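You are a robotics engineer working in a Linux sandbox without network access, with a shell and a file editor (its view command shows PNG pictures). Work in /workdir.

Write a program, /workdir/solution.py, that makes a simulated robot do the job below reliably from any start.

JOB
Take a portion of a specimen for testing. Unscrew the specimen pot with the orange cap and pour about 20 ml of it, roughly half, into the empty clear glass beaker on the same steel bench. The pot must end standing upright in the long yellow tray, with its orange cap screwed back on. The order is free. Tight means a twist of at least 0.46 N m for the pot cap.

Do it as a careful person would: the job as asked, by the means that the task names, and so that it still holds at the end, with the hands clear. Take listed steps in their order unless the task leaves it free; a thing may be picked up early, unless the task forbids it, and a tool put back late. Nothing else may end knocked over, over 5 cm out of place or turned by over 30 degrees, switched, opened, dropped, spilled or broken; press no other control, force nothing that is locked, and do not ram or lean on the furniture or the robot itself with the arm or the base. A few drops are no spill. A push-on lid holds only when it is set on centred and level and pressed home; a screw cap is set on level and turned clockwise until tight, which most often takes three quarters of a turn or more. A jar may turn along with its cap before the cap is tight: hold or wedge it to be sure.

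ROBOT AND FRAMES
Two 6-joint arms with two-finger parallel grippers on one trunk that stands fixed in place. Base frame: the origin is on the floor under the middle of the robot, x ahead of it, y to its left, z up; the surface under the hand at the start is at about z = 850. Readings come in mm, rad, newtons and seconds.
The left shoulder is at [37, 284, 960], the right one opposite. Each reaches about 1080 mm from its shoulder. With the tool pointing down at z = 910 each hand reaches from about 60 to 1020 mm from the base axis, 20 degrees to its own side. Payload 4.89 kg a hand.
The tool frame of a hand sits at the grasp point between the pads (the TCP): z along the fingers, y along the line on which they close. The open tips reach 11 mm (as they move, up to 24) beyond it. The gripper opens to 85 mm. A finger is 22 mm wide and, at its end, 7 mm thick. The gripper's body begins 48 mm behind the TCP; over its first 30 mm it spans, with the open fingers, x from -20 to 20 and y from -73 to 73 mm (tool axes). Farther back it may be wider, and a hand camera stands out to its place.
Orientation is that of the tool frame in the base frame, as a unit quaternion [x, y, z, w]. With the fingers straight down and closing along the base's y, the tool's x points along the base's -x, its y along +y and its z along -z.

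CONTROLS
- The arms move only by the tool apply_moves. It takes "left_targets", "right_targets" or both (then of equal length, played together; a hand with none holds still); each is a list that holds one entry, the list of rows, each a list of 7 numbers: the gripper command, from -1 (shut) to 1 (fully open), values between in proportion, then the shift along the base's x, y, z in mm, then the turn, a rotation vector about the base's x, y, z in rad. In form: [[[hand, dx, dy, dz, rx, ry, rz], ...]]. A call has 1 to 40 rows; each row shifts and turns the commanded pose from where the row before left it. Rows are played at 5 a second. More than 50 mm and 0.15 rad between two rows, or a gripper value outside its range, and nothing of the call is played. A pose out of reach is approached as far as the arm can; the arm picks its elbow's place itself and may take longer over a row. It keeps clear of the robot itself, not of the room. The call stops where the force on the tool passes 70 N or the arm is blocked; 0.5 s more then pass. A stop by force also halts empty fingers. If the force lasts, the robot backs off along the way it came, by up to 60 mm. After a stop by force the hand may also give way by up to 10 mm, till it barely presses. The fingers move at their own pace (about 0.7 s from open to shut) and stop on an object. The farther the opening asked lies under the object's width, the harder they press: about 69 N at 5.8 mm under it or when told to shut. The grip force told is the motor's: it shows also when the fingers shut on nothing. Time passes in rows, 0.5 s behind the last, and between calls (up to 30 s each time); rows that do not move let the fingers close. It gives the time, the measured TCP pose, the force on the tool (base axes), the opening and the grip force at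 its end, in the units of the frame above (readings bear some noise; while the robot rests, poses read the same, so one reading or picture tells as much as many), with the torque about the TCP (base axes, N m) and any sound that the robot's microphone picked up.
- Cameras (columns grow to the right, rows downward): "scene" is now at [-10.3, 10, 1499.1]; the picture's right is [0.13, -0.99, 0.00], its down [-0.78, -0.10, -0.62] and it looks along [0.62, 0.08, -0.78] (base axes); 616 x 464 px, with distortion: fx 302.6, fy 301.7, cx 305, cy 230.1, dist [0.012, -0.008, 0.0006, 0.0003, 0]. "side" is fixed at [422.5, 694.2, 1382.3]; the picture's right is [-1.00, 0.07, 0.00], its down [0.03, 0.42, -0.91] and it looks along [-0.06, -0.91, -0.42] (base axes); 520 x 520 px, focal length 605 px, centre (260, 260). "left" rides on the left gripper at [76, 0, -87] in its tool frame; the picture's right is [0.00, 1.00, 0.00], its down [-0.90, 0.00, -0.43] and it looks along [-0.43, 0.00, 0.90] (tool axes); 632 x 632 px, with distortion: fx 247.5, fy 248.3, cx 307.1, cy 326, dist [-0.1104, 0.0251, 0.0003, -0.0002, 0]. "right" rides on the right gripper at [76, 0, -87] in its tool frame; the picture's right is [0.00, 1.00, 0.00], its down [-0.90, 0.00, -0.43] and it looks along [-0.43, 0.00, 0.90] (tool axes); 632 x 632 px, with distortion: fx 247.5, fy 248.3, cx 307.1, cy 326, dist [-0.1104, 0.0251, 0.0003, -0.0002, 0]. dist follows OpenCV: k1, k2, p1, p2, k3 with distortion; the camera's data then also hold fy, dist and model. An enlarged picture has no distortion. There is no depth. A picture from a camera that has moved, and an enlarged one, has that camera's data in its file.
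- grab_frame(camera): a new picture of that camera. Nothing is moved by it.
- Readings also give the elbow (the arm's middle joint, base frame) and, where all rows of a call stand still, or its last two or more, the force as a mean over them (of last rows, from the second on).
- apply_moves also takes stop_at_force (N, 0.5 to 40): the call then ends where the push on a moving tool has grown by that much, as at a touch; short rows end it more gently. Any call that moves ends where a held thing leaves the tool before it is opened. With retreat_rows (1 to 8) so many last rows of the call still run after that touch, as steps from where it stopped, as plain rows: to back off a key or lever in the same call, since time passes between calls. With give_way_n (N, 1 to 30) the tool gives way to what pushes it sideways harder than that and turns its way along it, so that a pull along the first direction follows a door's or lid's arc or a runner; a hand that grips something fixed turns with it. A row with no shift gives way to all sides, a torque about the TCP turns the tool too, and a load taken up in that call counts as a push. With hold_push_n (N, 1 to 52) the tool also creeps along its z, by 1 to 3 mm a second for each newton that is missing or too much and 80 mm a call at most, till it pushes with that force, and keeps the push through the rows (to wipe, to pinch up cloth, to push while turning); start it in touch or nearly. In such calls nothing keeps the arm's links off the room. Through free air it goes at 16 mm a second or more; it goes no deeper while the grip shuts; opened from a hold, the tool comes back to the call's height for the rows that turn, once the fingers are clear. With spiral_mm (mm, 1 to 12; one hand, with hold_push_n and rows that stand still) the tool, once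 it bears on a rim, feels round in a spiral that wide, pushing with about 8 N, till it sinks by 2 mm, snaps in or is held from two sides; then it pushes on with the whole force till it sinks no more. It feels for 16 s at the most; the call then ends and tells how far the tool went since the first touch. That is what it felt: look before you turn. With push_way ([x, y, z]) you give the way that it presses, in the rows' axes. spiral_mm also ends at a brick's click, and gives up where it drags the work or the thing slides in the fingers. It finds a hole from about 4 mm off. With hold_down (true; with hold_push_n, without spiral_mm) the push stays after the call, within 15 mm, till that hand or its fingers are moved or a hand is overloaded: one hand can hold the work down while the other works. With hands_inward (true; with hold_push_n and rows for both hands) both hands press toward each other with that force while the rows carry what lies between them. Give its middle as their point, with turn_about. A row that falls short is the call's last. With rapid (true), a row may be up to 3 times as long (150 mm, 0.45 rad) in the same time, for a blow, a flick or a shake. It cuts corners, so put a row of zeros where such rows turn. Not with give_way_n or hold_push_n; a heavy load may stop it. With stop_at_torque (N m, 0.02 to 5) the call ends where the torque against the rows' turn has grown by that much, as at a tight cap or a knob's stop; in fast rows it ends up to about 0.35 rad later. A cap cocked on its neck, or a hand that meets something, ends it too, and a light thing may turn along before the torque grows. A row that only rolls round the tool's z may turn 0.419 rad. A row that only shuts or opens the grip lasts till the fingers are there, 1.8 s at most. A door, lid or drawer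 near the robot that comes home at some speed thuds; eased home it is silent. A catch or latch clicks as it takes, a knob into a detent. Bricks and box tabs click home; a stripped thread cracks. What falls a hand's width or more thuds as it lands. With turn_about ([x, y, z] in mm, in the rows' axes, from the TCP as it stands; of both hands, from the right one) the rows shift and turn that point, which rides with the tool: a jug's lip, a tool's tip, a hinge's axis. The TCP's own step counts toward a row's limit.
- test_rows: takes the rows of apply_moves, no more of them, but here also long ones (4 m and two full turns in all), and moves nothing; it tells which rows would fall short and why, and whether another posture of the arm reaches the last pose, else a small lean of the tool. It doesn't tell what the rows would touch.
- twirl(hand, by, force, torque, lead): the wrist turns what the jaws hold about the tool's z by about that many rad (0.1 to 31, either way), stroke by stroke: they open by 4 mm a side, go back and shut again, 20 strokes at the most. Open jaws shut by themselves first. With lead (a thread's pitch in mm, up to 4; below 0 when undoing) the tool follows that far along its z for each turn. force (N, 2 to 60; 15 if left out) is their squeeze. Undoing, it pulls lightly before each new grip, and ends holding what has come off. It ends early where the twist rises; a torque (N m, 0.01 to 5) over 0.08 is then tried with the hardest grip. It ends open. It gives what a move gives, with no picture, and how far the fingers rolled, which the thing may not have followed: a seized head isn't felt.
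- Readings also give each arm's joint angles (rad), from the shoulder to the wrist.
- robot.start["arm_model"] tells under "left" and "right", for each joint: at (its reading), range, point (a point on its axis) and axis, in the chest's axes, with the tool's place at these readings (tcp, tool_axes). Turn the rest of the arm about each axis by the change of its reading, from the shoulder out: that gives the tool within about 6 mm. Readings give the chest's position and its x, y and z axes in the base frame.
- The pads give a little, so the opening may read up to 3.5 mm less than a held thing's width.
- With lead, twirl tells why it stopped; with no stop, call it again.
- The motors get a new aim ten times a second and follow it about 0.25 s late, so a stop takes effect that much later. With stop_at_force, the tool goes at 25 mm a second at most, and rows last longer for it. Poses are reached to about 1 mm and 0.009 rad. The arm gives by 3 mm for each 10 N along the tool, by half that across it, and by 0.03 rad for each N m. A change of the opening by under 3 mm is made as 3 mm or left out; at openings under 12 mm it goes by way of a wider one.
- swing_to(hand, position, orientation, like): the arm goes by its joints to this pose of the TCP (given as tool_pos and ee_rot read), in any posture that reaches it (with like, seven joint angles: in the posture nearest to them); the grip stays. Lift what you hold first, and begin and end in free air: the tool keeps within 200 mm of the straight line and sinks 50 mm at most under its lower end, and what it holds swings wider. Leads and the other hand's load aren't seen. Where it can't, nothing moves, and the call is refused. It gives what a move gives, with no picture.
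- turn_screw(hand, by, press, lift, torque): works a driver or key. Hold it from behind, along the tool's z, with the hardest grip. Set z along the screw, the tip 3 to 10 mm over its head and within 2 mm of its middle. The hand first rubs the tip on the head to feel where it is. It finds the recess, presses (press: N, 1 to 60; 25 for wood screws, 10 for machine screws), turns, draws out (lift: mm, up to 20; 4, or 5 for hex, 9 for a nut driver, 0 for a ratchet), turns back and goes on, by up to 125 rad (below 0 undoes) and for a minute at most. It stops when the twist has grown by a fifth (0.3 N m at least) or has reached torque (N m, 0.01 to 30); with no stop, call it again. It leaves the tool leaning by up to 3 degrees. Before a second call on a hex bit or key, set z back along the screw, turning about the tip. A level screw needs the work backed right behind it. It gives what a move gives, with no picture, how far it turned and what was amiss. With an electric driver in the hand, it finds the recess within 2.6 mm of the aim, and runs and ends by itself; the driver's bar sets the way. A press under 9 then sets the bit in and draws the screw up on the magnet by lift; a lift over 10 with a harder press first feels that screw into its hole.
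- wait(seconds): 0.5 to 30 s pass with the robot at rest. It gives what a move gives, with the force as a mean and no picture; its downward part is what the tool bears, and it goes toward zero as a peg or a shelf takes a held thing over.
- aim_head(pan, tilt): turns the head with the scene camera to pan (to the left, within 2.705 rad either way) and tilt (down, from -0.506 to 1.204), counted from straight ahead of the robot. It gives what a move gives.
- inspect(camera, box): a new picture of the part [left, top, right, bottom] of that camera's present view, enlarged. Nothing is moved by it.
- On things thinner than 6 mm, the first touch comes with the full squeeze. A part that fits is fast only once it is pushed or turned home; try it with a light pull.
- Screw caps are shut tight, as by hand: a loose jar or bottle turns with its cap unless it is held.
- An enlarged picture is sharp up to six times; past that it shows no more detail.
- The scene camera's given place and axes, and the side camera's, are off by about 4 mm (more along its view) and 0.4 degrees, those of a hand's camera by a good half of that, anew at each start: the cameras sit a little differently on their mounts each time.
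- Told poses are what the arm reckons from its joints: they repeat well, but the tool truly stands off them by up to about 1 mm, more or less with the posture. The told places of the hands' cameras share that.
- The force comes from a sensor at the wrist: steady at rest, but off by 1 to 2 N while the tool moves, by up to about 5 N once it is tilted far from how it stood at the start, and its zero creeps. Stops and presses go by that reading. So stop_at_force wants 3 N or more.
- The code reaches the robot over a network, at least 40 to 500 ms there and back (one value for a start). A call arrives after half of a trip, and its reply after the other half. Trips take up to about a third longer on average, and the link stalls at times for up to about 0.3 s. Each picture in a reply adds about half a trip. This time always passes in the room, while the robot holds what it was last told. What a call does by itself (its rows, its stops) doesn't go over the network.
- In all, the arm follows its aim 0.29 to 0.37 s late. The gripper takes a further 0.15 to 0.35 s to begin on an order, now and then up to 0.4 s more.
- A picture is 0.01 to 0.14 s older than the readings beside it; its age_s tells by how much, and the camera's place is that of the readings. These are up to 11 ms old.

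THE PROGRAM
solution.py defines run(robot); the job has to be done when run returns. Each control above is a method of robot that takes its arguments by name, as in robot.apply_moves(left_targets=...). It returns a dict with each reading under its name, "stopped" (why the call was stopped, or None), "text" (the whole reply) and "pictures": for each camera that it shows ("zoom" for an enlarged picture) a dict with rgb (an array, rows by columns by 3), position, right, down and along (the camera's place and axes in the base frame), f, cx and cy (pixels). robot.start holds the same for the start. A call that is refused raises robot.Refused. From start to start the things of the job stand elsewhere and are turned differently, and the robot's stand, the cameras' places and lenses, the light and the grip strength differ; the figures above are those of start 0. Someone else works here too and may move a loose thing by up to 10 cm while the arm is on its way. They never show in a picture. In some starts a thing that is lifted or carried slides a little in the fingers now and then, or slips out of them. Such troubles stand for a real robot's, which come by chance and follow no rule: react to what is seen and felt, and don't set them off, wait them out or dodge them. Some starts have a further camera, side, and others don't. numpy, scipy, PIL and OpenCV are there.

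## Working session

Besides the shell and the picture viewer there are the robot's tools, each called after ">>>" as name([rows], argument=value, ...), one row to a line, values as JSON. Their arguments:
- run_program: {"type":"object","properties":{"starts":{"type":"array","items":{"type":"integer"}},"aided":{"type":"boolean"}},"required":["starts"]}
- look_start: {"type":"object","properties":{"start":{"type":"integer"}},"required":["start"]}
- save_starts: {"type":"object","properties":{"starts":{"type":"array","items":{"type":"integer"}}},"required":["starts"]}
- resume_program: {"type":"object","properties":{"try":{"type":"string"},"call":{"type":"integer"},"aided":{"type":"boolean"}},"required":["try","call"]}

Start 0 reads:
time: 0.0
left_tool_pos: [520.5, 206.9, 1180.8]
left_ee_rot: [0.0, 1.0, 0.0, 0.0]
left_force: [0.0, 0.0, 0.0]
left_torque: [0.0, 0.0, 0.0]
left_opening: 85.1
left_grasp_force: 0.0
left_joint angles: [0.166, -0.002, 0.0, 1.477, 1.475, 1.571, 0.166]
left_elbow: [57.9, 413.1, 1385.0]
right_tool_pos: [512.1, -227.1, 1225.2]
right_ee_rot: [0.0, 1.0, 0.0, 0.001]
right_force: [0.0, 0.0, 0.0]
right_torque: [0.0, 0.0, 0.0]
right_opening: 85.1
right_grasp_force: 0.1
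right_joint angles: [0.127, -0.024, 0.0, 1.384, 1.36, 1.571, 0.127]
right_elbow: [48.9, -414.2, 1385.0]
chest position: [-0.1, 0.1, 960.1]
chest axes: [[1.0, 0.0, 0.0], [0.0, 1.0, 0.0], [0.0, 0.0, 1.0]]
head pan, tilt: [0.133, 0.899]
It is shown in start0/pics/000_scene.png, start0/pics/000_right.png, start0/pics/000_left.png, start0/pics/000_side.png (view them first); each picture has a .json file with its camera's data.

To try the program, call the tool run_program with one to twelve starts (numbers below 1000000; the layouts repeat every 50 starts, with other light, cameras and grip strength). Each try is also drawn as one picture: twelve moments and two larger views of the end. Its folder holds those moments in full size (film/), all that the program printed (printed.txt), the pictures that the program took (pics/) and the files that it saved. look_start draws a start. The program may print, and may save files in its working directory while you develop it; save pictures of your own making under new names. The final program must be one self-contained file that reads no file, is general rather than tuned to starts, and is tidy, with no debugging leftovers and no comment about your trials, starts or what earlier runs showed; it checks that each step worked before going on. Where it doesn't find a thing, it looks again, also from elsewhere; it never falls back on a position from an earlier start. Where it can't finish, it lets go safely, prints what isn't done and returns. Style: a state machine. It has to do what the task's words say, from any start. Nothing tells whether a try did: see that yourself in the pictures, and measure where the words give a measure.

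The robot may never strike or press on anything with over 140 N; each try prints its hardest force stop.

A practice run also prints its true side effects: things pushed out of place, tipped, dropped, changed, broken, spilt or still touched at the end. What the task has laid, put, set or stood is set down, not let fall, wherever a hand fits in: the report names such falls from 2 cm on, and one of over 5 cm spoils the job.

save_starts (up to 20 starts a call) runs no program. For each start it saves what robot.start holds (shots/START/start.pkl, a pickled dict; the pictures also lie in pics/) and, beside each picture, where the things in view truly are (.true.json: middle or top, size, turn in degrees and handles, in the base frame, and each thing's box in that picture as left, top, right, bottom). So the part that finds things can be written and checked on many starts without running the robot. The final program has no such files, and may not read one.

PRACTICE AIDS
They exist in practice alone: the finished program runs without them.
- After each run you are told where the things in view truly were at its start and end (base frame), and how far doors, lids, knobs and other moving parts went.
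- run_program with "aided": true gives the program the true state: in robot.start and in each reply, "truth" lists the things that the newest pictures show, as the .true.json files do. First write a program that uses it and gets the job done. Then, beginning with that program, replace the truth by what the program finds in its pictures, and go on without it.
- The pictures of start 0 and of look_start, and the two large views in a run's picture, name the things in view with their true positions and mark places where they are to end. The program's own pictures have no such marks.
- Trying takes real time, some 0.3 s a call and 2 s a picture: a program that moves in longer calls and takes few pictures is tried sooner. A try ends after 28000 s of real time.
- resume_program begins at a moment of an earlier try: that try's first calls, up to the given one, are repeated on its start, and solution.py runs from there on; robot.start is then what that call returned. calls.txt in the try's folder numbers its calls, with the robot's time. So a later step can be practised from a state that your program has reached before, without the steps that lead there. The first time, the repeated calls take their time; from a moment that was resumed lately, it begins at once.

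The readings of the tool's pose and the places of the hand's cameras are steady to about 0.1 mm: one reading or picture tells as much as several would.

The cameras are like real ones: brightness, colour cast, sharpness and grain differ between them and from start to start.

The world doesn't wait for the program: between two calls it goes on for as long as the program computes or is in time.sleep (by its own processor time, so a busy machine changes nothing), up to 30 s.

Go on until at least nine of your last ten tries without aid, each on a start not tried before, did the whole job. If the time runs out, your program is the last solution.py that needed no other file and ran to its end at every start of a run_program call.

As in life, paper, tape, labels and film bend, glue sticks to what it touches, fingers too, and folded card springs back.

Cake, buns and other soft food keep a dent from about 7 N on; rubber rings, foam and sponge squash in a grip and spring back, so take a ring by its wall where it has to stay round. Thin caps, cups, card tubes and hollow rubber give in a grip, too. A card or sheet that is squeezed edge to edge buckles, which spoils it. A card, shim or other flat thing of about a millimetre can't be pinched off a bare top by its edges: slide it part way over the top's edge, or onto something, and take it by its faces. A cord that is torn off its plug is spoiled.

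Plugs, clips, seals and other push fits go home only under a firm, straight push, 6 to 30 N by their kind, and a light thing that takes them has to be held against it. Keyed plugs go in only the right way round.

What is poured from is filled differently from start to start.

```bash
cd /workdir; ls -laR . | head -50; cat start0/pics/*.json; nproc; free -g; python3 -c "import cv2, numpy, scipy; print(cv2.__version__, numpy.__version__, scipy.__version__)"
```

```text
.:
total 16
drwxr-xr-x  4 agent agent 4096 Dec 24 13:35 .
drwxr-xr-x 22 root  root  4096 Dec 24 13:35 ..
drwxr-xr-x  2 agent agent 4096 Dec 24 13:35 pics
drwxr-xr-x  3 agent agent 4096 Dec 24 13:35 start0

./pics:
total 8
drwxr-xr-x 2 agent agent 4096 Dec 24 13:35 .
drwxr-xr-x 4 agent agent 4096 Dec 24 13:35 ..

./start0:
total 12
drwxr-xr-x 3 agent agent 4096 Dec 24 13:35 .
drwxr-xr-x 4 agent agent 4096 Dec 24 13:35 ..
drwxr-xr-x 2 agent agent 4096 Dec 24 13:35 pics

./start0/pics:
total 1920
drwxr-xr-x 2 agent agent   4096 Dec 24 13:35 .
drwxr-xr-x 3 agent agent   4096 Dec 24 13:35 ..
-rw-r--r-- 1 agent agent    272 Jan  1  1970 000_left.json
-rw-r--r-- 1 agent agent 563490 Jan  1  1970 000_left.png
-rw-r--r-- 1 agent agent    270 Jan  1  1970 000_right.json
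-rw-r--r-- 1 agent agent 509507 Jan  1  1970 000_right.png
-rw-r--r-- 1 agent agent    270 Jan  1  1970 000_scene.json
-rw-r--r-- 1 agent agent 436796 Jan  1  1970 000_scene.png
-rw-r--r-- 1 agent agent    195 Jan  1  1970 000_side.json
-rw-r--r-- 1 agent agent 424093 Jan  1  1970 000_side.png
{"position": [445.1, 207.4, 1267.5], "right": [0.0002, 1.0, 0.0008], "down": [0.9015, -0.0004, 0.4327], "along": [0.4327, 0.0007, -0.9015], "f": 247.5, "cx": 307.1, "cy": 326.0, "fy": 248.3, "dist": [-0.1104, 0.0251, 0.0003, -0.0002, 0], "model": "radial", "age_s": 0.024}{"position": [435.9, -227.7, 1312.6], "right": [0.0008, 1.0, 0.0013], "down": [0.9014, -0.0013, 0.433], "along": [0.433, 0.001, -0.9014], "f": 247.5, "cx": 307.1, "cy": 326.0, "fy": 248.3, "dist": [-0.1104, 0.0251, 0.0003, -0.0002, 0], "model": "radial", "age_s": 0.034}{"position": [-10.3, 10.0, 1499.1], "right": [0.1316, -0.9913, 0.0], "down": [-0.7761, -0.103, -0.6222], "along": [0.6168, 0.0819, -0.7829], "f": 302.6, "cx": 305.0, "cy": 230.1, "fy": 301.7, "dist": [0.012, -0.008, 0.0006, 0.0003, 0], "model": "radial", "age_s": 0.025}{"position": [422.5, 694.2, 1382.3], "right": [-0.9976, 0.0697, 0.0], "down": [0.0292, 0.4174, -0.9082], "along": [-0.0633, -0.906, -0.4185], "f": 604.6, "cx": 260.0, "cy": 260.0, "age_s": 0.098}2
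               total        used        free      shared  buff/cache   available
Mem:               3           0           3           0           0           3
Swap:              0           0           0
4.12.0 2.3.5 1.16.1
```

View /workdir/start0/pics/000_scene.png

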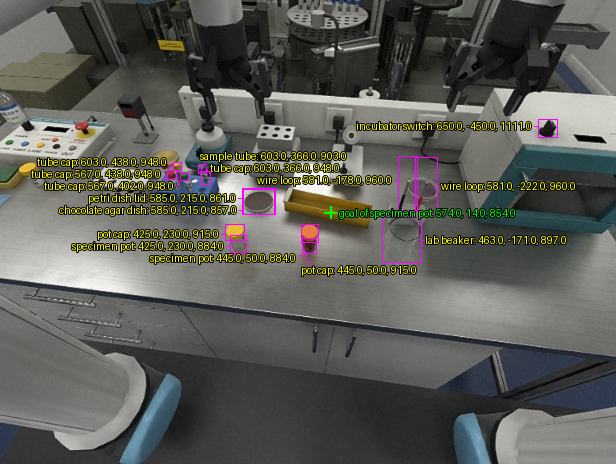

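View /workdir/start0/pics/000_right.png

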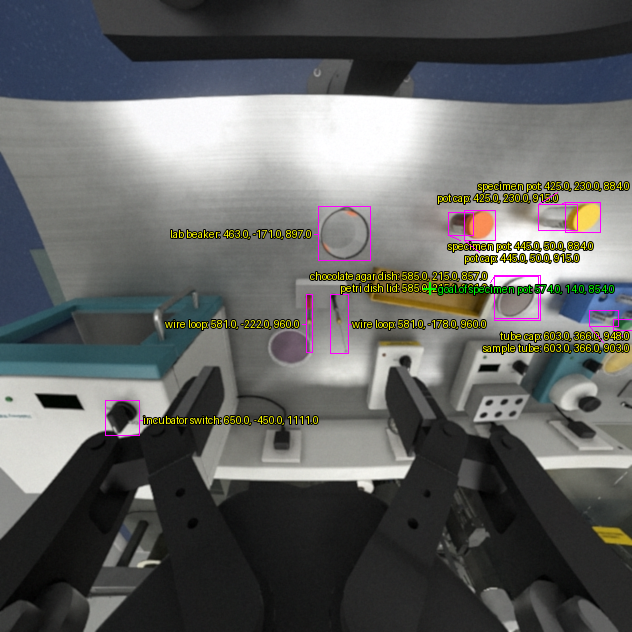

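View /workdir/start0/pics/000_left.png

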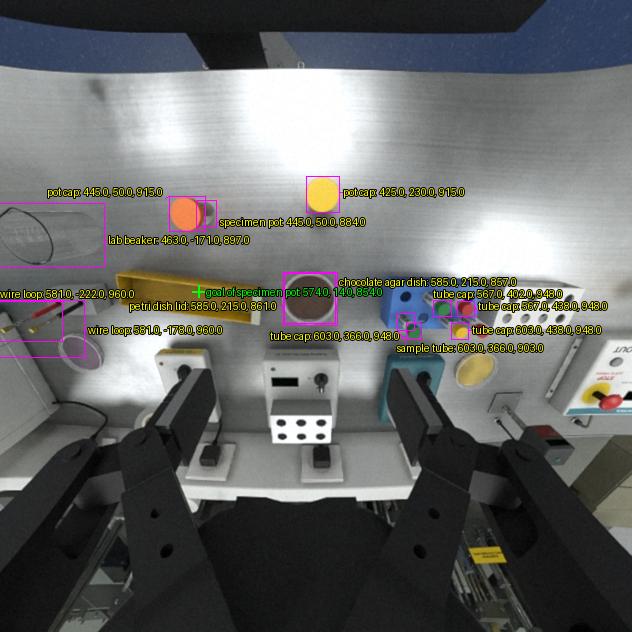

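View /workdir/start0/pics/000_side.png

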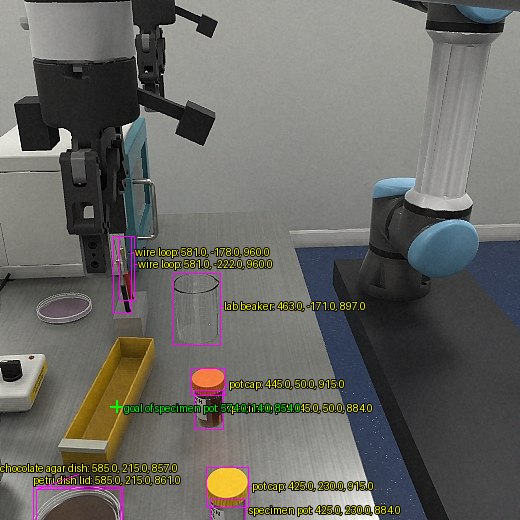

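>>> save_starts(starts=[0,1,2,3,4,5,6,7,8,9,10,11,12,13,14,15,16,17,18,19])

```text
shots/0: start.pkl, pics/000_scene.true.json, pics/000_right.true.json, pics/000_left.true.json, pics/000_side.true.json
shots/1: start.pkl, pics/000_scene.true.json, pics/000_right.true.json, pics/000_left.true.json, pics/000_side.true.json
shots/2: start.pkl, pics/000_scene.true.json, pics/000_right.true.json, pics/000_left.true.json, pics/000_side.true.json
shots/3: start.pkl, pics/000_scene.true.json, pics/000_right.true.json, pics/000_left.true.json, pics/000_side.true.json
shots/4: start.pkl, pics/000_scene.true.json, pics/000_right.true.json, pics/000_left.true.json, pics/000_side.true.json
shots/5: start.pkl, pics/000_scene.true.json, pics/000_right.true.json, pics/000_left.true.json, pics/000_side.true.json
shots/6: start.pkl, pics/000_scene.true.json, pics/000_right.true.json, pics/000_left.true.json, pics/000_side.true.json
shots/7: start.pkl, pics/000_scene.true.json, pics/000_right.true.json, pics/000_left.true.json, pics/000_side.true.json
shots/8: start.pkl, pics/000_scene.true.json, pics/000_right.true.json, pics/000_left.true.json, pics/000_side.true.json
shots/9: start.pkl, pics/000_scene.true.json, pics/000_right.true.json, pics/000_left.true.json, pics/000_side.true.json
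shots/10: start.pkl, pics/000_scene.true.json, pics/000_right.true.json, pics/000_left.true.json, pics/000_side.true.json
shots/11: start.pkl, pics/000_scene.true.json, pics/000_right.true.json, pics/000_left.true.json, pics/000_side.true.json
shots/12: start.pkl, pics/000_scene.true.json, pics/000_right.true.json, pics/000_left.true.json, pics/000_side.true.json
shots/13: start.pkl, pics/000_scene.true.json, pics/000_right.true.json, pics/000_left.true.json, pics/000_side.true.json
shots/14: start.pkl, pics/000_scene.true.json, pics/000_right.true.json, pics/000_left.true.json, pics/000_side.true.json
shots/15: start.pkl, pics/000_scene.true.json, pics/000_right.true.json, pics/000_left.true.json, pics/000_side.true.json
shots/16: start.pkl, pics/000_scene.true.json, pics/000_right.true.json, pics/000_left.true.json, pics/000_side.true.json
shots/17: start.pkl, pics/000_scene.true.json, pics/000_right.true.json, pics/000_left.true.json, pics/000_side.true.json
shots/18: start.pkl, pics/000_scene.true.json, pics/000_right.true.json, pics/000_left.true.json, pics/000_side.true.json
shots/19: start.pkl, pics/000_scene.true.json, pics/000_right.true.json, pics/000_left.true.json, pics/000_side.true.json
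```

```bash
cd /workdir; ls -R shots/0; cat shots/0/pics/000_scene.true.json; echo; python3 -c "
import pickle
s=pickle.load(open('shots/0/start.pkl','rb'))
for k,v in s.items():
    if k=='pictures':
        for c,p in v.items(): print(c,{a:(b if a!='rgb' else b.shape) for a,b in p.items()})
    else: print(k,':',v)
"
```

```text
shots/0:
pics
start.pkl

shots/0/pics:
000_left.json
000_left.png
000_left.true.json
000_right.json
000_right.png
000_right.true.json
000_scene.json
000_scene.png
000_scene.true.json
000_side.json
000_side.png
000_side.true.json
{"time_s": 0.0, "things": [{"name": "specimen pot", "centre": [445.0, 50.0, 884.0], "size": [36.0, 34.0, 68.0], "yaw": 90.0, "tilt": 0, "foot_top_z": [850.0, 918.0], "box": [302, 238, 316, 253]}, {"name": "lab beaker", "centre": [463.0, -171.0, 897.0], "size": [75.0, 71.0, 95.0], "yaw": -1.0, "tilt": 0, "foot_top_z": [850.0, 945.0], "box": [382, 217, 421, 262]}, {"name": "drip tray", "top": [574.0, 14.0, 854.0], "size": [234.0, 50.0], "yaw": -99.0}, {"name": "pot cap", "centre": [425.0, 230.0, 915.0], "size": [42.0, 42.0, 13.0], "yaw": 90.0, "tilt": 0, "foot_top_z": [908.0, 921.0], "box": [225, 224, 244, 240]}, {"name": "incubator switch", "centre": [650.0, -450.0, 1111.0], "handles": [[650.0, -450.0, 1117.0]], "moves": "turns", "axis": [0.0, 0.0, -1.0], "pivot": [650.0, -450.0, 1100.0], "now": 0.0, "shut_open": [0.0, 90.0], "box": [538, 119, 557, 137]}, {"name": "wire loop", "centre": [581.0, -222.0, 960.0], "size": [8.0, 8.0, 204.0], "yaw": 90.0, "tilt": 4, "foot_top_z": [858.0, 1062.0], "box": [415, 157, 437, 211]}, {"name": "wire loop", "centre": [581.0, -178.0, 960.0], "size": [8.0, 8.0, 204.0], "yaw": 90.0, "tilt": 4, "foot_top_z": [858.0, 1062.0], "box": [398, 156, 417, 210]}, {"name": "tube cap", "centre": [603.0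, 366.0, 948.0], "size": [18.0, 18.0, 14.0], "yaw": -66.0, "tilt": 0, "foot_top_z": [941.0, 955.0], "box": [198, 164, 206, 173]}, {"name": "tube cap", "centre": [567.0, 402.0, 948.0], "size": [18.0, 18.0, 14.0], "yaw": -99.0, "tilt": 0, "foot_top_z": [941.0, 955.0], "box": [180, 172, 188, 180]}, {"name": "specimen pot", "centre": [425.0, 230.0, 884.0], "size": [36.0, 34.0, 68.0], "yaw": 90.0, "tilt": 0, "foot_top_z": [850.0, 918.0], "box": [230, 235, 246, 252]}, {"name": "pot cap", "centre": [445.0, 50.0, 915.0], "size": [42.0, 42.0, 13.0], "yaw": 90.0, "tilt": 0, "foot_top_z": [908.0, 921.0], "box": [301, 224, 318, 242]}, {"name": "petri dish lid", "centre": [585.0, 215.0, 861.0], "size": [94.0, 94.0, 9.0], "yaw": -65.0, "tilt": 0, "foot_top_z": [857.0, 866.0], "box": [242, 188, 275, 214]}, {"name": "tube cap", "centre": [567.0, 438.0, 948.0], "size": [18.0, 18.0, 14.0], "yaw": -110.0, "tilt": 0, "foot_top_z": [941.0, 955.0], "box": [167, 170, 176, 179]}, {"name": "sample tube", "centre": [603.0, 366.0, 903.0], "size": [16.0, 16.0, 98.0], "yaw": -66.0, "tilt": 0, "foot_top_z": [854.0, 952.0], "box": [200, 171, 210, 184]}, {"name": "chocolate agar dish", "centre": [585.0, 215.0, 857.0], "size": [87.0, 87.0, 14.0], "yaw": -65.0, "tilt": 0, "foot_top_z": [850.0, 864.0], "box": [243, 189, 274, 214]}, {"name": "tube cap", "centre": [603.0, 438.0, 948.0], "size": [18.0, 18.0, 14.0], "yaw": -77.0, "tilt": 0, "foot_top_z": [941.0, 955.0], "box": [173, 162, 181, 170]}]}
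stopped : None
text : time: 0.0
left_tool_pos: [520.5, 206.9, 1180.8]
left_ee_rot: [0.0, 1.0, 0.0, 0.0]
left_force: [0.0, 0.0, 0.0]
left_torque: [0.0, 0.0, 0.0]
left_opening: 85.1
left_grasp_force: 0.0
left_joint angles: [0.166, -0.002, 0.0, 1.477, 1.475, 1.571, 0.166]
left_elbow: [57.9, 413.1, 1385.0]
right_tool_pos: [512.1, -227.1, 1225.2]
right_ee_rot: [0.0, 1.0, 0.0, 0.001]
right_force: [0.0, 0.0, 0.0]
right_torque: [0.0, 0.0, 0.0]
right_opening: 85.1
right_grasp_force: 0.1
right_joint angles: [0.127, -0.024, 0.0, 1.384, 1.36, 1.571, 0.127]
right_elbow: [48.9, -414.2, 1385.0]
chest position: [-0.1, 0.1, 960.1]
chest axes: [[1.0, 0.0, 0.0], [0.0, 1.0, 0.0], [0.0, 0.0, 1.0]]
head pan, tilt: [0.133, 0.899]
time : 0.0
left_tool_pos : [520.5, 206.9, 1180.8]
left_ee_rot : [0.0, 1.0, 0.0, 0.0]
left_force : [0.0, 0.0, 0.0]
left_torque : [0.0, 0.0, 0.0]
left_opening : 85.1
left_grasp_force : 0.0
left_joint angles : [0.166, -0.002, 0.0, 1.477, 1.475, 1.571, 0.166]
left_elbow : [57.9, 413.1, 1385.0]
right_tool_pos : [512.1, -227.1, 1225.2]
right_ee_rot : [0.0, 1.0, 0.0, 0.001]
right_force : [0.0, 0.0, 0.0]
right_torque : [0.0, 0.0, 0.0]
right_opening : 85.1
right_grasp_force : 0.1
right_joint angles : [0.127, -0.024, 0.0, 1.384, 1.36, 1.571, 0.127]
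right_elbow : [48.9, -414.2, 1385.0]
chest position : [-0.1, 0.1, 960.1]
chest axes : [[1.0, 0.0, 0.0], [0.0, 1.0, 0.0], [0.0, 0.0, 1.0]]
head pan, tilt : [0.133, 0.899]
scene {'position': array([ -10.3,   10. , 1499.1]), 'right': array([ 0.1316, -0.9913,  0.    ]), 'down': array([-0.7761, -0.103 , -0.6222]), 'along': array([ 0.6168,  0.0819, -0.7829]), 'f': 302.6, 'cx': 305.0, 'cy': 230.1, 'fy': 301.7, 'dist': array([ 0.012 , -0.008 ,  0.0006,  0.0003,  0.    ]), 'model': 'radial', 'age_s': 0.025, 'rgb': (464, 616, 3)}
right {'position': array([ 435.9, -227.7, 1312.6]), 'right': array([8.0e-04, 1.0e+00, 1.3e-03]), 'down': array([ 0.9014, -0.0013,  0.433 ]), 'along': array([ 0.433 ,  0.001 , -0.9014]), 'f': 247.5, 'cx': 307.1, 'cy': 326.0, 'fy': 248.3, 'dist': array([-0.1104,  0.0251,  0.0003, -0.0002,  0.    ]), 'model': 'radial', 'age_s': 0.034, 'rgb': (632, 632, 3)}
left {'position': array([ 445.1,  207.4, 1267.5]), 'right': array([2.e-04, 1.e+00, 8.e-04]), 'down': array([ 9.015e-01, -4.000e-04,  4.327e-01]), 'along': array([ 4.327e-01,  7.000e-04, -9.015e-01]), 'f': 247.5, 'cx': 307.1, 'cy': 326.0, 'fy': 248.3, 'dist': array([-0.1104,  0.0251,  0.0003, -0.0002,  0.    ]), 'model': 'radial', 'age_s': 0.024, 'rgb': (632, 632, 3)}
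side {'position': array([ 422.5,  694.2, 1382.3]), 'right': array([-0.9976,  0.0697,  0.    ]), 'down': array([ 0.0292,  0.4174, -0.9082]), 'along': array([-0.0633, -0.906 , -0.4185]), 'f': 604.6, 'cx': 260.0, 'cy': 260.0, 'age_s': 0.098, 'rgb': (520, 520, 3)}
arm_model : {'left': {'at': [0.16563, -0.00192, 0.0, 1.47637, 1.47498, 1.57097, 0.16546], 'range': [[-2.96706, 2.96706], [-1.65806, 1.95477], [0.0, 0.0], [0.03491, 2.86234], [-1.15192, 4.76475], [-2.96706, 2.96706], [-3.05433, 3.05433]], 'point': [[60.0, 420.0, 0.0], [37.2, 283.9, 0.0], [37.2, 283.9, 0.0], [58.0, 413.2, 425.0], [442.8, 348.9, 462.7], [421.9, 223.6, 462.7], [520.6, 207.1, 362.8]], 'axis': [[0.0, 0.0, -1.0], [0.1649, 0.9863, 0.0], [0.0, 0.0, 0.0], [0.1649, 0.9863, 0.0], [-0.1649, -0.9863, 0.0], [0.9863, -0.1649, 0.0006], [-0.0006, 0.0, 1.0]], 'slides': [False, False, False, False, False, False, False], 'tcp': [520.7, 207.1, 220.7], 'tool_axes': [[-1.0, 0.0002, -0.0006], [0.0002, 1.0, 0.0], [0.0006, 0.0, -1.0]]}, 'right': {'at': [0.12671, -0.02461, 0.0, 1.3837, 1.36031, 1.57045, 0.12741], 'range': [[-2.96706, 2.96706], [-1.65806, 1.95477], [0.0, 0.0], [0.03491, 2.86234], [-1.15192, 4.76475], [-2.96706, 2.96706], [-3.05433, 3.05433]], 'point': [[60.0, -420.0, 0.0], [42.6, -283.1, 0.0], [42.6, -283.1, 0.0], [48.7, -414.4, 424.9], [428.9, -366.0, 507.3], [412.9, -240.0, 507.3], [512.2, -227.3, 407.4]], 'axis': [[0.0, 0.0, 1.0], [-0.1263, 0.992, 0.0], [0.0, 0.0, 0.0], [-0.1263, 0.992, 0.0], [0.1263, -0.992, 0.0], [-0.992, -0.1263, -0.0013], [0.0012, 0.0005, -1.0]], 'slides': [False, False, False, False, False, False, False], 'tcp': [512.3, -227.2, 265.4], 'tool_axes': [[-1.0, 0.0008, -0.0012], [0.0008, 1.0, 0.0005], [0.0012, 0.0005, -1.0]]}}
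```

>>> save_starts(starts=[20,21,22,23,24,25,26,27,28,29,30,31,32,33,34,35,36,37,38,39])

```text
shots/20: start.pkl, pics/000_scene.true.json, pics/000_right.true.json, pics/000_left.true.json, pics/000_side.true.json
shots/21: start.pkl, pics/000_scene.true.json, pics/000_right.true.json, pics/000_left.true.json, pics/000_side.true.json
shots/22: start.pkl, pics/000_scene.true.json, pics/000_right.true.json, pics/000_left.true.json, pics/000_side.true.json
shots/23: start.pkl, pics/000_scene.true.json, pics/000_right.true.json, pics/000_left.true.json, pics/000_side.true.json
shots/24: start.pkl, pics/000_scene.true.json, pics/000_right.true.json, pics/000_left.true.json, pics/000_side.true.json
shots/25: start.pkl, pics/000_scene.true.json, pics/000_right.true.json, pics/000_left.true.json, pics/000_side.true.json
shots/26: start.pkl, pics/000_scene.true.json, pics/000_right.true.json, pics/000_left.true.json, pics/000_side.true.json
shots/27: start.pkl, pics/000_scene.true.json, pics/000_right.true.json, pics/000_left.true.json, pics/000_side.true.json
shots/28: start.pkl, pics/000_scene.true.json, pics/000_right.true.json, pics/000_left.true.json, pics/000_side.true.json
shots/29: start.pkl, pics/000_scene.true.json, pics/000_right.true.json, pics/000_left.true.json, pics/000_side.true.json
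shots/30: start.pkl, pics/000_scene.true.json, pics/000_right.true.json, pics/000_left.true.json, pics/000_side.true.json
shots/31: start.pkl, pics/000_scene.true.json, pics/000_right.true.json, pics/000_left.true.json, pics/000_side.true.json
shots/32: start.pkl, pics/000_scene.true.json, pics/000_right.true.json, pics/000_left.true.json, pics/000_side.true.json
shots/33: start.pkl, pics/000_scene.true.json, pics/000_right.true.json, pics/000_left.true.json, pics/000_side.true.json
shots/34: start.pkl, pics/000_scene.true.json, pics/000_right.true.json, pics/000_left.true.json, pics/000_side.true.json
shots/35: start.pkl, pics/000_scene.true.json, pics/000_right.true.json, pics/000_left.true.json, pics/000_side.true.json
shots/36: start.pkl, pics/000_scene.true.json, pics/000_right.true.json, pics/000_left.true.json, pics/000_side.true.json
shots/37: start.pkl, pics/000_scene.true.json, pics/000_right.true.json, pics/000_left.true.json, pics/000_side.true.json
shots/38: start.pkl, pics/000_scene.true.json, pics/000_right.true.json, pics/000_left.true.json, pics/000_side.true.json
shots/39: start.pkl, pics/000_scene.true.json, pics/000_right.true.json, pics/000_left.true.json, pics/000_side.true.json
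```

```bash
cd /workdir; cat > /tmp/list.py <<'E'
import pickle, json, glob, os, numpy as np
for i in range(50):
    if not os.path.exists(f'shots/{i}'): continue
    s=pickle.load(open(f'shots/{i}/start.pkl','rb'))
    th={}
    for f in glob.glob(f'shots/{i}/pics/*.true.json'):
        for t in json.load(open(f))['things']:
            th[(t['name'],tuple(t.get('centre',t.get('top'))))]=t
    print(i, list(s['pictures']), s['left_tool_pos'], s['right_tool_pos'], s['chest position'], s['head pan, tilt'])
    for (n,c),t in sorted(th.items()):
        if n in('specimen pot','lab beaker','drip tray'): print('    ',n,c,t.get('size'),t.get('yaw'))
    print('      others:', sorted(set(n for n,c in th)-{'specimen pot','lab beaker','drip tray','pot cap'})) if i<4 else None
E
python3 /tmp/list.py
```

```text
0 ['scene', 'right', 'left', 'side'] [520.5, 206.9, 1180.8] [512.1, -227.1, 1225.2] [-0.1, 0.1, 960.1] [0.133, 0.899]
     drip tray (574.0, 14.0, 854.0) [234.0, 50.0] -99.0
     lab beaker (463.0, -171.0, 897.0) [75.0, 71.0, 95.0] -1.0
     specimen pot (425.0, 230.0, 884.0) [36.0, 34.0, 68.0] 90.0
     specimen pot (445.0, 50.0, 884.0) [36.0, 34.0, 68.0] 90.0
      others: ['chocolate agar dish', 'incubator switch', 'petri dish lid', 'sample tube', 'tube cap', 'wire loop']
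1 ['scene', 'right', 'left', 'side'] [440.2, 176.4, 1243.0] [448.1, -154.2, 1237.8] [0.1, 0.0, 959.9] [-0.155, 0.846]
     drip tray (653.0, 34.0, 854.0) [234.0, 50.0] 109.0
     lab beaker (368.0, -205.0, 897.0) [75.0, 71.0, 95.0] 19.0
     specimen pot (475.0, 280.0, 884.0) [36.0, 34.0, 68.0] 90.0
     specimen pot (495.0, 100.0, 884.0) [36.0, 34.0, 68.0] 90.0
      others: ['chocolate agar dish', 'incubator switch', 'loop stand', 'petri dish lid', 'tube cap', 'wire loop']
2 ['scene', 'right', 'left', 'side'] [497.1, 260.1, 1239.4] [452.1, -141.4, 1191.6] [0.1, 0.1, 960.1] [0.003, 1.107]
     drip tray (605.0, 57.0, 854.0) [234.0, 50.0] 104.0
     lab beaker (388.0, -204.0, 897.0) [75.0, 71.0, 95.0] 95.0
     specimen pot (475.0, 280.0, 884.0) [36.0, 34.0, 68.0] 90.0
     specimen pot (495.0, 100.0, 884.0) [36.0, 34.0, 68.0] 90.0
      others: ['incubator switch', 'loop stand', 'petri dish lid', 'sample tube', 'tube cap', 'wire loop']
3 ['scene', 'right', 'left', 'side'] [440.2, 176.8, 1227.7] [440.8, -174.9, 1249.9] [0.0, -0.0, 960.0] [0.269, 0.997]
     drip tray (507.0, -48.0, 854.0) [234.0, 50.0] -12.0
     lab beaker (310.0, -50.0, 897.0) [75.0, 71.0, 95.0] 47.0
     specimen pot (425.0, 230.0, 884.0) [36.0, 34.0, 68.0] 90.0
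     specimen pot (445.0, 50.0, 884.0) [36.0, 34.0, 68.0] 90.0
      others: ['chocolate agar dish', 'incubator switch', 'loop stand', 'petri dish lid', 'tube cap', 'wire loop', 'yellow drip tray']
4 ['scene', 'right', 'left', 'side'] [449.9, 334.1, 1194.8] [526.0, -193.2, 1175.9] [0.0, -0.3, 959.9] [-0.22, 0.965]
     drip tray (579.0, 54.0, 854.0) [234.0, 50.0] 88.0
     lab beaker (482.0, -10.0, 897.0) [75.0, 71.0, 95.0] 78.0
     specimen pot (425.0, 280.0, 884.0) [36.0, 34.0, 68.0] 90.0
     specimen pot (445.0, 100.0, 884.0) [36.0, 34.0, 68.0] 90.0
5 ['scene', 'right', 'left', 'side'] [426.5, 207.1, 1248.5] [431.9, -194.9, 1240.7] [-0.0, 0.1, 959.9] [-0.035, 0.801]
     drip tray (636.0, 11.0, 854.0) [234.0, 50.0] 90.0
     lab beaker (365.0, 18.0, 897.0) [75.0, 71.0, 95.0] -35.0
     specimen pot (475.0, 230.0, 884.0) [36.0, 34.0, 68.0] 90.0
     specimen pot (495.0, 50.0, 884.0) [36.0, 34.0, 68.0] 90.0
6 ['scene', 'right', 'left', 'side'] [431.6, 195.7, 1266.2] [450.0, -150.8, 1202.8] [0.0, -0.0, 960.1] [-0.307, 0.763]
     drip tray (526.0, 39.0, 854.0) [234.0, 50.0] 0.0
     lab beaker (418.0, -80.0, 897.0) [75.0, 71.0, 95.0] -83.0
     specimen pot (425.0, 280.0, 884.0) [36.0, 34.0, 68.0] 90.0
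     specimen pot (445.0, 100.0, 884.0) [36.0, 34.0, 68.0] 90.0
7 ['scene', 'right', 'left', 'side'] [374.0, 102.7, 1273.4] [361.8, -139.2, 1274.3] [-0.2, 0.1, 960.0] [-0.12, 0.684]
     drip tray (580.0, -10.0, 854.0) [234.0, 50.0] 90.0
     lab beaker (483.0, -231.0, 897.0) [75.0, 71.0, 95.0] 122.0
     specimen pot (425.0, 230.0, 884.0) [36.0, 34.0, 68.0] 90.0
     specimen pot (445.0, 50.0, 884.0) [36.0, 34.0, 68.0] 90.0
8 ['scene', 'right', 'left', 'side'] [558.3, 346.6, 1186.1] [451.7, -147.2, 1236.0] [0.1, 0.1, 960.1] [0.237, 1.014]
     drip tray (630.0, 40.0, 854.0) [234.0, 50.0] 90.0
     lab beaker (529.0, -81.0, 897.0) [75.0, 71.0, 95.0] -46.0
     specimen pot (475.0, 280.0, 884.0) [36.0, 34.0, 68.0] 90.0
     specimen pot (495.0, 100.0, 884.0) [36.0, 34.0, 68.0] 90.0
9 ['scene', 'right', 'left', 'side'] [527.5, 190.0, 1197.5] [506.1, -240.7, 1201.1] [0.1, -0.0, 959.8] [-0.014, 1.016]
     drip tray (567.0, -12.0, 854.0) [234.0, 50.0] -89.0
     lab beaker (414.0, -337.0, 897.0) [75.0, 71.0, 95.0] -171.0
     specimen pot (425.0, 230.0, 884.0) [36.0, 34.0, 68.0] 90.0
     specimen pot (445.0, 50.0, 884.0) [36.0, 34.0, 68.0] 90.0
10 ['scene', 'right', 'left', 'side'] [438.0, 181.2, 1238.9] [420.6, -219.6, 1249.2] [-0.1, 0.1, 960.1] [-0.34, 0.949]
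     drip tray (603.0, -4.0, 854.0) [234.0, 50.0] -108.0
     lab beaker (295.0, -276.0, 897.0) [75.0, 71.0, 95.0] 172.0
     specimen pot (425.0, 230.0, 884.0) [36.0, 34.0, 68.0] 90.0
     specimen pot (445.0, 50.0, 884.0) [36.0, 34.0, 68.0] 90.0
11 ['scene', 'right', 'left', 'side'] [442.9, 169.9, 1214.5] [440.0, -178.1, 1237.4] [0.0, 0.0, 959.9] [0.216, 0.836]
     drip tray (596.0, -18.0, 854.0) [234.0, 50.0] -73.0
     lab beaker (328.0, -2.0, 897.0) [75.0, 71.0, 95.0] 156.0
     specimen pot (425.0, 230.0, 884.0) [36.0, 34.0, 68.0] 90.0
     specimen pot (445.0, 50.0, 884.0) [36.0, 34.0, 68.0] 90.0
12 ['scene', 'right', 'left', 'side'] [529.2, 184.8, 1180.4] [455.7, -130.3, 1229.0] [-0.2, -0.0, 959.9] [-0.251, 1.012]
     drip tray (580.0, 40.0, 854.0) [234.0, 50.0] 90.0
     lab beaker (362.0, -269.0, 897.0) [75.0, 71.0, 95.0] -67.0
     specimen pot (425.0, 280.0, 884.0) [36.0, 34.0, 68.0] 90.0
     specimen pot (445.0, 100.0, 884.0) [36.0, 34.0, 68.0] 90.0
13 ['scene', 'right', 'left', 'side'] [443.5, 168.0, 1214.5] [449.2, -151.8, 1237.3] [0.1, 0.2, 960.1] [-0.051, 0.951]
     drip tray (474.0, 26.0, 854.0) [234.0, 50.0] -3.0
     lab beaker (422.0, -276.0, 897.0) [75.0, 71.0, 95.0] -55.0
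     specimen pot (375.0, 280.0, 884.0) [36.0, 34.0, 68.0] 90.0
     specimen pot (395.0, 100.0, 884.0) [36.0, 34.0, 68.0] 90.0
14 ['scene', 'right', 'left', 'side'] [437.4, 184.9, 1262.5] [369.0, -121.0, 1251.5] [0.1, -0.1, 960.0] [0.239, 0.991]
     drip tray (544.0, -3.0, 854.0) [234.0, 50.0] 12.0
     lab beaker (299.0, -90.0, 897.0) [75.0, 71.0, 95.0] 81.0
     specimen pot (425.0, 280.0, 884.0) [36.0, 34.0, 68.0] 90.0
     specimen pot (445.0, 100.0, 884.0) [36.0, 34.0, 68.0] 90.0
15 ['scene', 'right', 'left', 'side'] [417.9, 224.5, 1275.5] [383.1, -64.2, 1215.1] [-0.1, 0.0, 960.2] [-0.253, 0.99]
     drip tray (591.0, 102.0, 854.0) [234.0, 50.0] 72.0
     lab beaker (417.0, -213.0, 897.0) [75.0, 71.0, 95.0] 52.0
     specimen pot (425.0, 330.0, 884.0) [36.0, 34.0, 68.0] 90.0
     specimen pot (445.0, 150.0, 884.0) [36.0, 34.0, 68.0] 90.0
16 ['scene', 'right', 'left', 'side'] [367.9, 123.0, 1258.5] [436.6, -186.3, 1226.5] [-0.1, -0.1, 960.0] [-0.354, 0.967]
     drip tray (630.0, -10.0, 854.0) [234.0, 50.0] 90.0
     lab beaker (489.0, -312.0, 897.0) [75.0, 71.0, 95.0] 64.0
     specimen pot (475.0, 230.0, 884.0) [36.0, 34.0, 68.0] 90.0
     specimen pot (495.0, 50.0, 884.0) [36.0, 34.0, 68.0] 90.0
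17 ['scene', 'right', 'left', 'side'] [449.7, 334.5, 1257.0] [460.6, -114.0, 1198.4] [0.2, 0.0, 960.3] [0.492, 0.859]
     drip tray (580.0, 90.0, 854.0) [234.0, 50.0] 90.0
     lab beaker (386.0, 57.0, 897.0) [75.0, 71.0, 95.0] 150.0
     specimen pot (425.0, 330.0, 884.0) [36.0, 34.0, 68.0] 90.0
     specimen pot (445.0, 150.0, 884.0) [36.0, 34.0, 68.0] 90.0
18 ['scene', 'right', 'left', 'side'] [476.4, 295.3, 1194.1] [450.5, -147.9, 1231.8] [0.0, -0.1, 959.9] [-0.262, 1.004]
     drip tray (551.0, 30.0, 854.0) [234.0, 50.0] -99.0
     lab beaker (308.0, 7.0, 897.0) [75.0, 71.0, 95.0] 116.0
     specimen pot (425.0, 280.0, 884.0) [36.0, 34.0, 68.0] 90.0
     specimen pot (445.0, 100.0, 884.0) [36.0, 34.0, 68.0] 90.0
19 ['scene', 'right', 'left', 'side'] [472.5, 301.9, 1196.8] [449.3, -152.0, 1237.9] [-0.0, -0.1, 959.8] [-0.232, 1.119]
     drip tray (579.0, 31.0, 854.0) [234.0, 50.0] -90.0
     lab beaker (311.0, -80.0, 897.0) [75.0, 71.0, 95.0] -19.0
     specimen pot (425.0, 280.0, 884.0) [36.0, 34.0, 68.0] 90.0
     specimen pot (445.0, 100.0, 884.0) [36.0, 34.0, 68.0] 90.0
20 ['scene', 'right', 'left', 'side'] [520.4, 209.5, 1175.7] [522.8, -203.1, 1196.3] [-0.1, 0.2, 960.1] [0.07, 0.866]
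     drip tray (579.0, 13.0, 854.0) [234.0, 50.0] 169.0
     lab beaker (511.0, -201.0, 897.0) [75.0, 71.0, 95.0] -143.0
     specimen pot (475.0, 280.0, 884.0) [36.0, 34.0, 68.0] 90.0
     specimen pot (495.0, 100.0, 884.0) [36.0, 34.0, 68.0] 90.0
21 ['scene', 'right', 'left', 'side'] [465.9, 311.7, 1245.2] [471.0, -55.3, 1176.3] [0.1, 0.1, 959.9] [0.398, 1.016]
     drip tray (685.0, 124.0, 854.0) [234.0, 50.0] 174.0
     lab beaker (356.0, 102.0, 897.0) [75.0, 71.0, 95.0] 97.0
     specimen pot (425.0, 280.0, 884.0) [36.0, 34.0, 68.0] 90.0
     specimen pot (445.0, 100.0, 884.0) [36.0, 34.0, 68.0] 90.0
22 ['scene', 'right', 'left', 'side'] [480.8, 288.0, 1229.9] [373.6, -105.1, 1267.9] [-0.1, 0.1, 960.1] [0.106, 0.799]
     drip tray (580.0, 40.0, 854.0) [234.0, 50.0] 90.0
     lab beaker (335.0, 55.0, 897.0) [75.0, 71.0, 95.0] 161.0
     specimen pot (425.0, 280.0, 884.0) [36.0, 34.0, 68.0] 90.0
     specimen pot (445.0, 100.0, 884.0) [36.0, 34.0, 68.0] 90.0
23 ['scene', 'right', 'left', 'side'] [437.9, 182.2, 1244.6] [370.8, -113.7, 1263.2] [0.1, -0.0, 960.0] [-0.208, 0.853]
     drip tray (573.0, 57.0, 854.0) [234.0, 50.0] -64.0
     lab beaker (447.0, -232.0, 897.0) [75.0, 71.0, 95.0] 11.0
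     specimen pot (425.0, 280.0, 884.0) [36.0, 34.0, 68.0] 90.0
     specimen pot (445.0, 100.0, 884.0) [36.0, 34.0, 68.0] 90.0
24 ['scene', 'right', 'left', 'side'] [520.4, 207.6, 1202.4] [449.4, -152.0, 1232.9] [-0.0, -0.0, 960.1] [-0.016, 0.918]
     drip tray (580.0, 40.0, 854.0) [234.0, 50.0] 90.0
     lab beaker (476.0, -291.0, 897.0) [75.0, 71.0, 95.0] -81.0
     specimen pot (425.0, 280.0, 884.0) [36.0, 34.0, 68.0] 90.0
     specimen pot (445.0, 100.0, 884.0) [36.0, 34.0, 68.0] 90.0
25 ['scene', 'right', 'left', 'side'] [460.6, 319.5, 1262.5] [524.9, -196.9, 1192.3] [-0.0, 0.1, 960.1] [-0.274, 0.979]
     drip tray (524.0, 3.0, 854.0) [234.0, 50.0] -14.0
     lab beaker (320.0, -42.0, 897.0) [75.0, 71.0, 95.0] 67.0
     specimen pot (445.0, 100.0, 884.0) [36.0, 34.0, 68.0] 90.0
26 ['scene', 'right', 'left', 'side'] [446.6, 338.9, 1250.9] [384.2, -58.5, 1212.2] [0.1, -0.1, 960.0] [-0.033, 1.077]
     drip tray (540.0, -13.0, 854.0) [234.0, 50.0] -25.0
     lab beaker (307.0, 43.0, 897.0) [75.0, 71.0, 95.0] 136.0
     specimen pot (425.0, 280.0, 884.0) [36.0, 34.0, 68.0] 90.0
     specimen pot (445.0, 100.0, 884.0) [36.0, 34.0, 68.0] 90.0
27 ['scene', 'right', 'left', 'side'] [415.1, 229.9, 1255.3] [437.3, -184.4, 1235.9] [-0.0, -0.1, 960.1] [0.017, 1.004]
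     drip tray (556.0, 62.0, 854.0) [234.0, 50.0] 96.0
     lab beaker (363.0, -209.0, 897.0) [75.0, 71.0, 95.0] 50.0
     specimen pot (425.0, 280.0, 884.0) [36.0, 34.0, 68.0] 90.0
     specimen pot (445.0, 100.0, 884.0) [36.0, 34.0, 68.0] 90.0
28 ['scene', 'right', 'left', 'side'] [494.1, 264.7, 1205.6] [384.3, -54.9, 1268.3] [0.3, -0.1, 960.1] [0.264, 0.82]
     drip tray (486.0, 2.0, 854.0) [234.0, 50.0] 5.0
     lab beaker (288.0, 64.0, 897.0) [75.0, 71.0, 95.0] 164.0
     specimen pot (375.0, 280.0, 884.0) [36.0, 34.0, 68.0] 90.0
     specimen pot (395.0, 100.0, 884.0) [36.0, 34.0, 68.0] 90.0
29 ['scene', 'right', 'left', 'side'] [470.8, 303.9, 1248.7] [460.0, -115.5, 1177.3] [-0.1, -0.1, 959.9] [-0.066, 0.679]
     drip tray (630.0, 40.0, 854.0) [234.0, 50.0] 90.0
     lab beaker (526.0, 11.0, 897.0) [75.0, 71.0, 95.0] -140.0
     specimen pot (475.0, 280.0, 884.0) [36.0, 34.0, 68.0] 90.0
     specimen pot (495.0, 100.0, 884.0) [36.0, 34.0, 68.0] 90.0
30 ['scene', 'right', 'left', 'side'] [495.9, 260.7, 1240.0] [456.4, -129.2, 1199.0] [-0.0, -0.2, 960.0] [-0.201, 0.813]
     drip tray (623.0, 72.0, 854.0) [234.0, 50.0] 119.0
     lab beaker (496.0, -265.0, 897.0) [75.0, 71.0, 95.0] 96.0
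     specimen pot (475.0, 280.0, 884.0) [36.0, 34.0, 68.0] 90.0
     specimen pot (495.0, 100.0, 884.0) [36.0, 34.0, 68.0] 90.0
31 ['scene', 'right', 'left', 'side'] [452.7, 143.5, 1208.5] [422.8, -214.8, 1271.4] [0.0, 0.1, 959.9] [-0.188, 0.745]
     drip tray (598.0, 10.0, 854.0) [234.0, 50.0] 79.0
     lab beaker (355.0, -202.0, 897.0) [75.0, 71.0, 95.0] -167.0
     specimen pot (475.0, 230.0, 884.0) [36.0, 34.0, 68.0] 90.0
     specimen pot (495.0, 50.0, 884.0) [36.0, 34.0, 68.0] 90.0
32 ['scene', 'right', 'left', 'side'] [469.7, 305.3, 1258.7] [452.9, -142.2, 1194.6] [-0.0, 0.2, 959.9] [-0.204, 0.927]
     drip tray (530.0, 40.0, 854.0) [234.0, 50.0] 90.0
     lab beaker (289.0, -48.0, 897.0) [75.0, 71.0, 95.0] 170.0
     specimen pot (395.0, 100.0, 884.0) [36.0, 34.0, 68.0] 90.0
33 ['scene', 'right', 'left', 'side'] [482.5, 285.3, 1251.5] [470.9, -58.8, 1185.4] [-0.1, 0.0, 959.9] [0.29, 0.799]
     drip tray (577.0, 113.0, 854.0) [234.0, 50.0] -74.0
     lab beaker (373.0, -32.0, 897.0) [75.0, 71.0, 95.0] -93.0
     specimen pot (425.0, 330.0, 884.0) [36.0, 34.0, 68.0] 90.0
     specimen pot (445.0, 150.0, 884.0) [36.0, 34.0, 68.0] 90.0
34 ['scene', 'right', 'left', 'side'] [431.7, 195.9, 1256.4] [454.8, -134.4, 1209.8] [-0.0, 0.0, 960.0] [-0.073, 0.885]
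     drip tray (531.0, 49.0, 854.0) [234.0, 50.0] -122.0
     lab beaker (279.0, -254.0, 897.0) [75.0, 71.0, 95.0] -85.0
     specimen pot (375.0, 280.0, 884.0) [36.0, 34.0, 68.0] 90.0
     specimen pot (395.0, 100.0, 884.0) [36.0, 34.0, 68.0] 90.0
35 ['scene', 'right', 'left', 'side'] [362.8, 138.9, 1278.9] [509.7, -233.8, 1214.7] [0.1, 0.0, 960.1] [-0.422, 0.902]
     drip tray (521.0, -41.0, 854.0) [234.0, 50.0] 166.0
     lab beaker (299.0, -98.0, 897.0) [75.0, 71.0, 95.0] 131.0
     specimen pot (425.0, 230.0, 884.0) [36.0, 34.0, 68.0] 90.0
     specimen pot (445.0, 50.0, 884.0) [36.0, 34.0, 68.0] 90.0
36 ['scene', 'right', 'left', 'side'] [531.2, 360.8, 1193.0] [377.6, -89.5, 1283.4] [0.0, -0.1, 959.9] [0.244, 0.969]
     drip tray (560.0, 112.0, 854.0) [234.0, 50.0] -98.0
     lab beaker (440.0, -108.0, 897.0) [75.0, 71.0, 95.0] -20.0
     specimen pot (395.0, 150.0, 884.0) [36.0, 34.0, 68.0] 90.0
37 ['scene', 'right', 'left', 'side'] [499.8, 253.8, 1223.2] [362.0, -138.9, 1266.1] [0.0, 0.2, 959.8] [-0.063, 0.817]
     drip tray (580.0, 40.0, 854.0) [234.0, 50.0] 90.0
     lab beaker (391.0, -196.0, 897.0) [75.0, 71.0, 95.0] -104.0
     specimen pot (425.0, 280.0, 884.0) [36.0, 34.0, 68.0] 90.0
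     specimen pot (445.0, 100.0, 884.0) [36.0, 34.0, 68.0] 90.0
38 ['scene', 'right', 'left', 'side'] [495.0, 263.0, 1233.6] [369.9, -117.2, 1260.1] [0.1, -0.1, 960.0] [0.054, 0.902]
     drip tray (641.0, 95.0, 854.0) [234.0, 50.0] -84.0
     lab beaker (433.0, -123.0, 897.0) [75.0, 71.0, 95.0] 71.0
     specimen pot (475.0, 330.0, 884.0) [36.0, 34.0, 68.0] 90.0
     specimen pot (495.0, 150.0, 884.0) [36.0, 34.0, 68.0] 90.0
39 ['scene', 'right', 'left', 'side'] [372.0, 110.2, 1258.5] [531.5, -178.1, 1192.7] [-0.0, 0.0, 960.0] [-0.164, 1.065]
     drip tray (580.0, -10.0, 854.0) [234.0, 50.0] 90.0
     lab beaker (463.0, -172.0, 897.0) [75.0, 71.0, 95.0] 111.0
     specimen pot (425.0, 230.0, 884.0) [36.0, 34.0, 68.0] 90.0
     specimen pot (445.0, 50.0, 884.0) [36.0, 34.0, 68.0] 90.0
```

```bash
cd /workdir; mkdir -p view; cat > /tmp/mont.py <<'E'
import pickle, numpy as np, cv2
def mont(ids,cam,crop,name,sc=1,cols=4):
    ims=[]
    for i in ids:
        s=pickle.load(open(f'shots/{i}/start.pkl','rb'))
        im=s['pictures'][cam]['rgb'][...,::-1].copy()
        im=im[crop[1]:crop[3],crop[0]:crop[2]]
        im=cv2.resize(im,None,fx=sc,fy=sc,interpolation=cv2.INTER_CUBIC)
        cv2.putText(im,str(i),(5,20),0,0.7,(0,0,255),2)
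        ims.append(im)
    rows=[np.hstack(ims[k:k+cols]) for k in range(0,len(ims),cols)]
    cv2.imwrite(name,np.vstack(rows))
mont(range(1,13),'scene',(0,0,616,400),'view/m1.png',1,3)
mont([3,4,13,14,17,20,21,22,26,28,29,35],'side',(0,0,520,520),'view/m2.png',0.9,4)
E
python3 /tmp/mont.py
```

```text
(no output)
```

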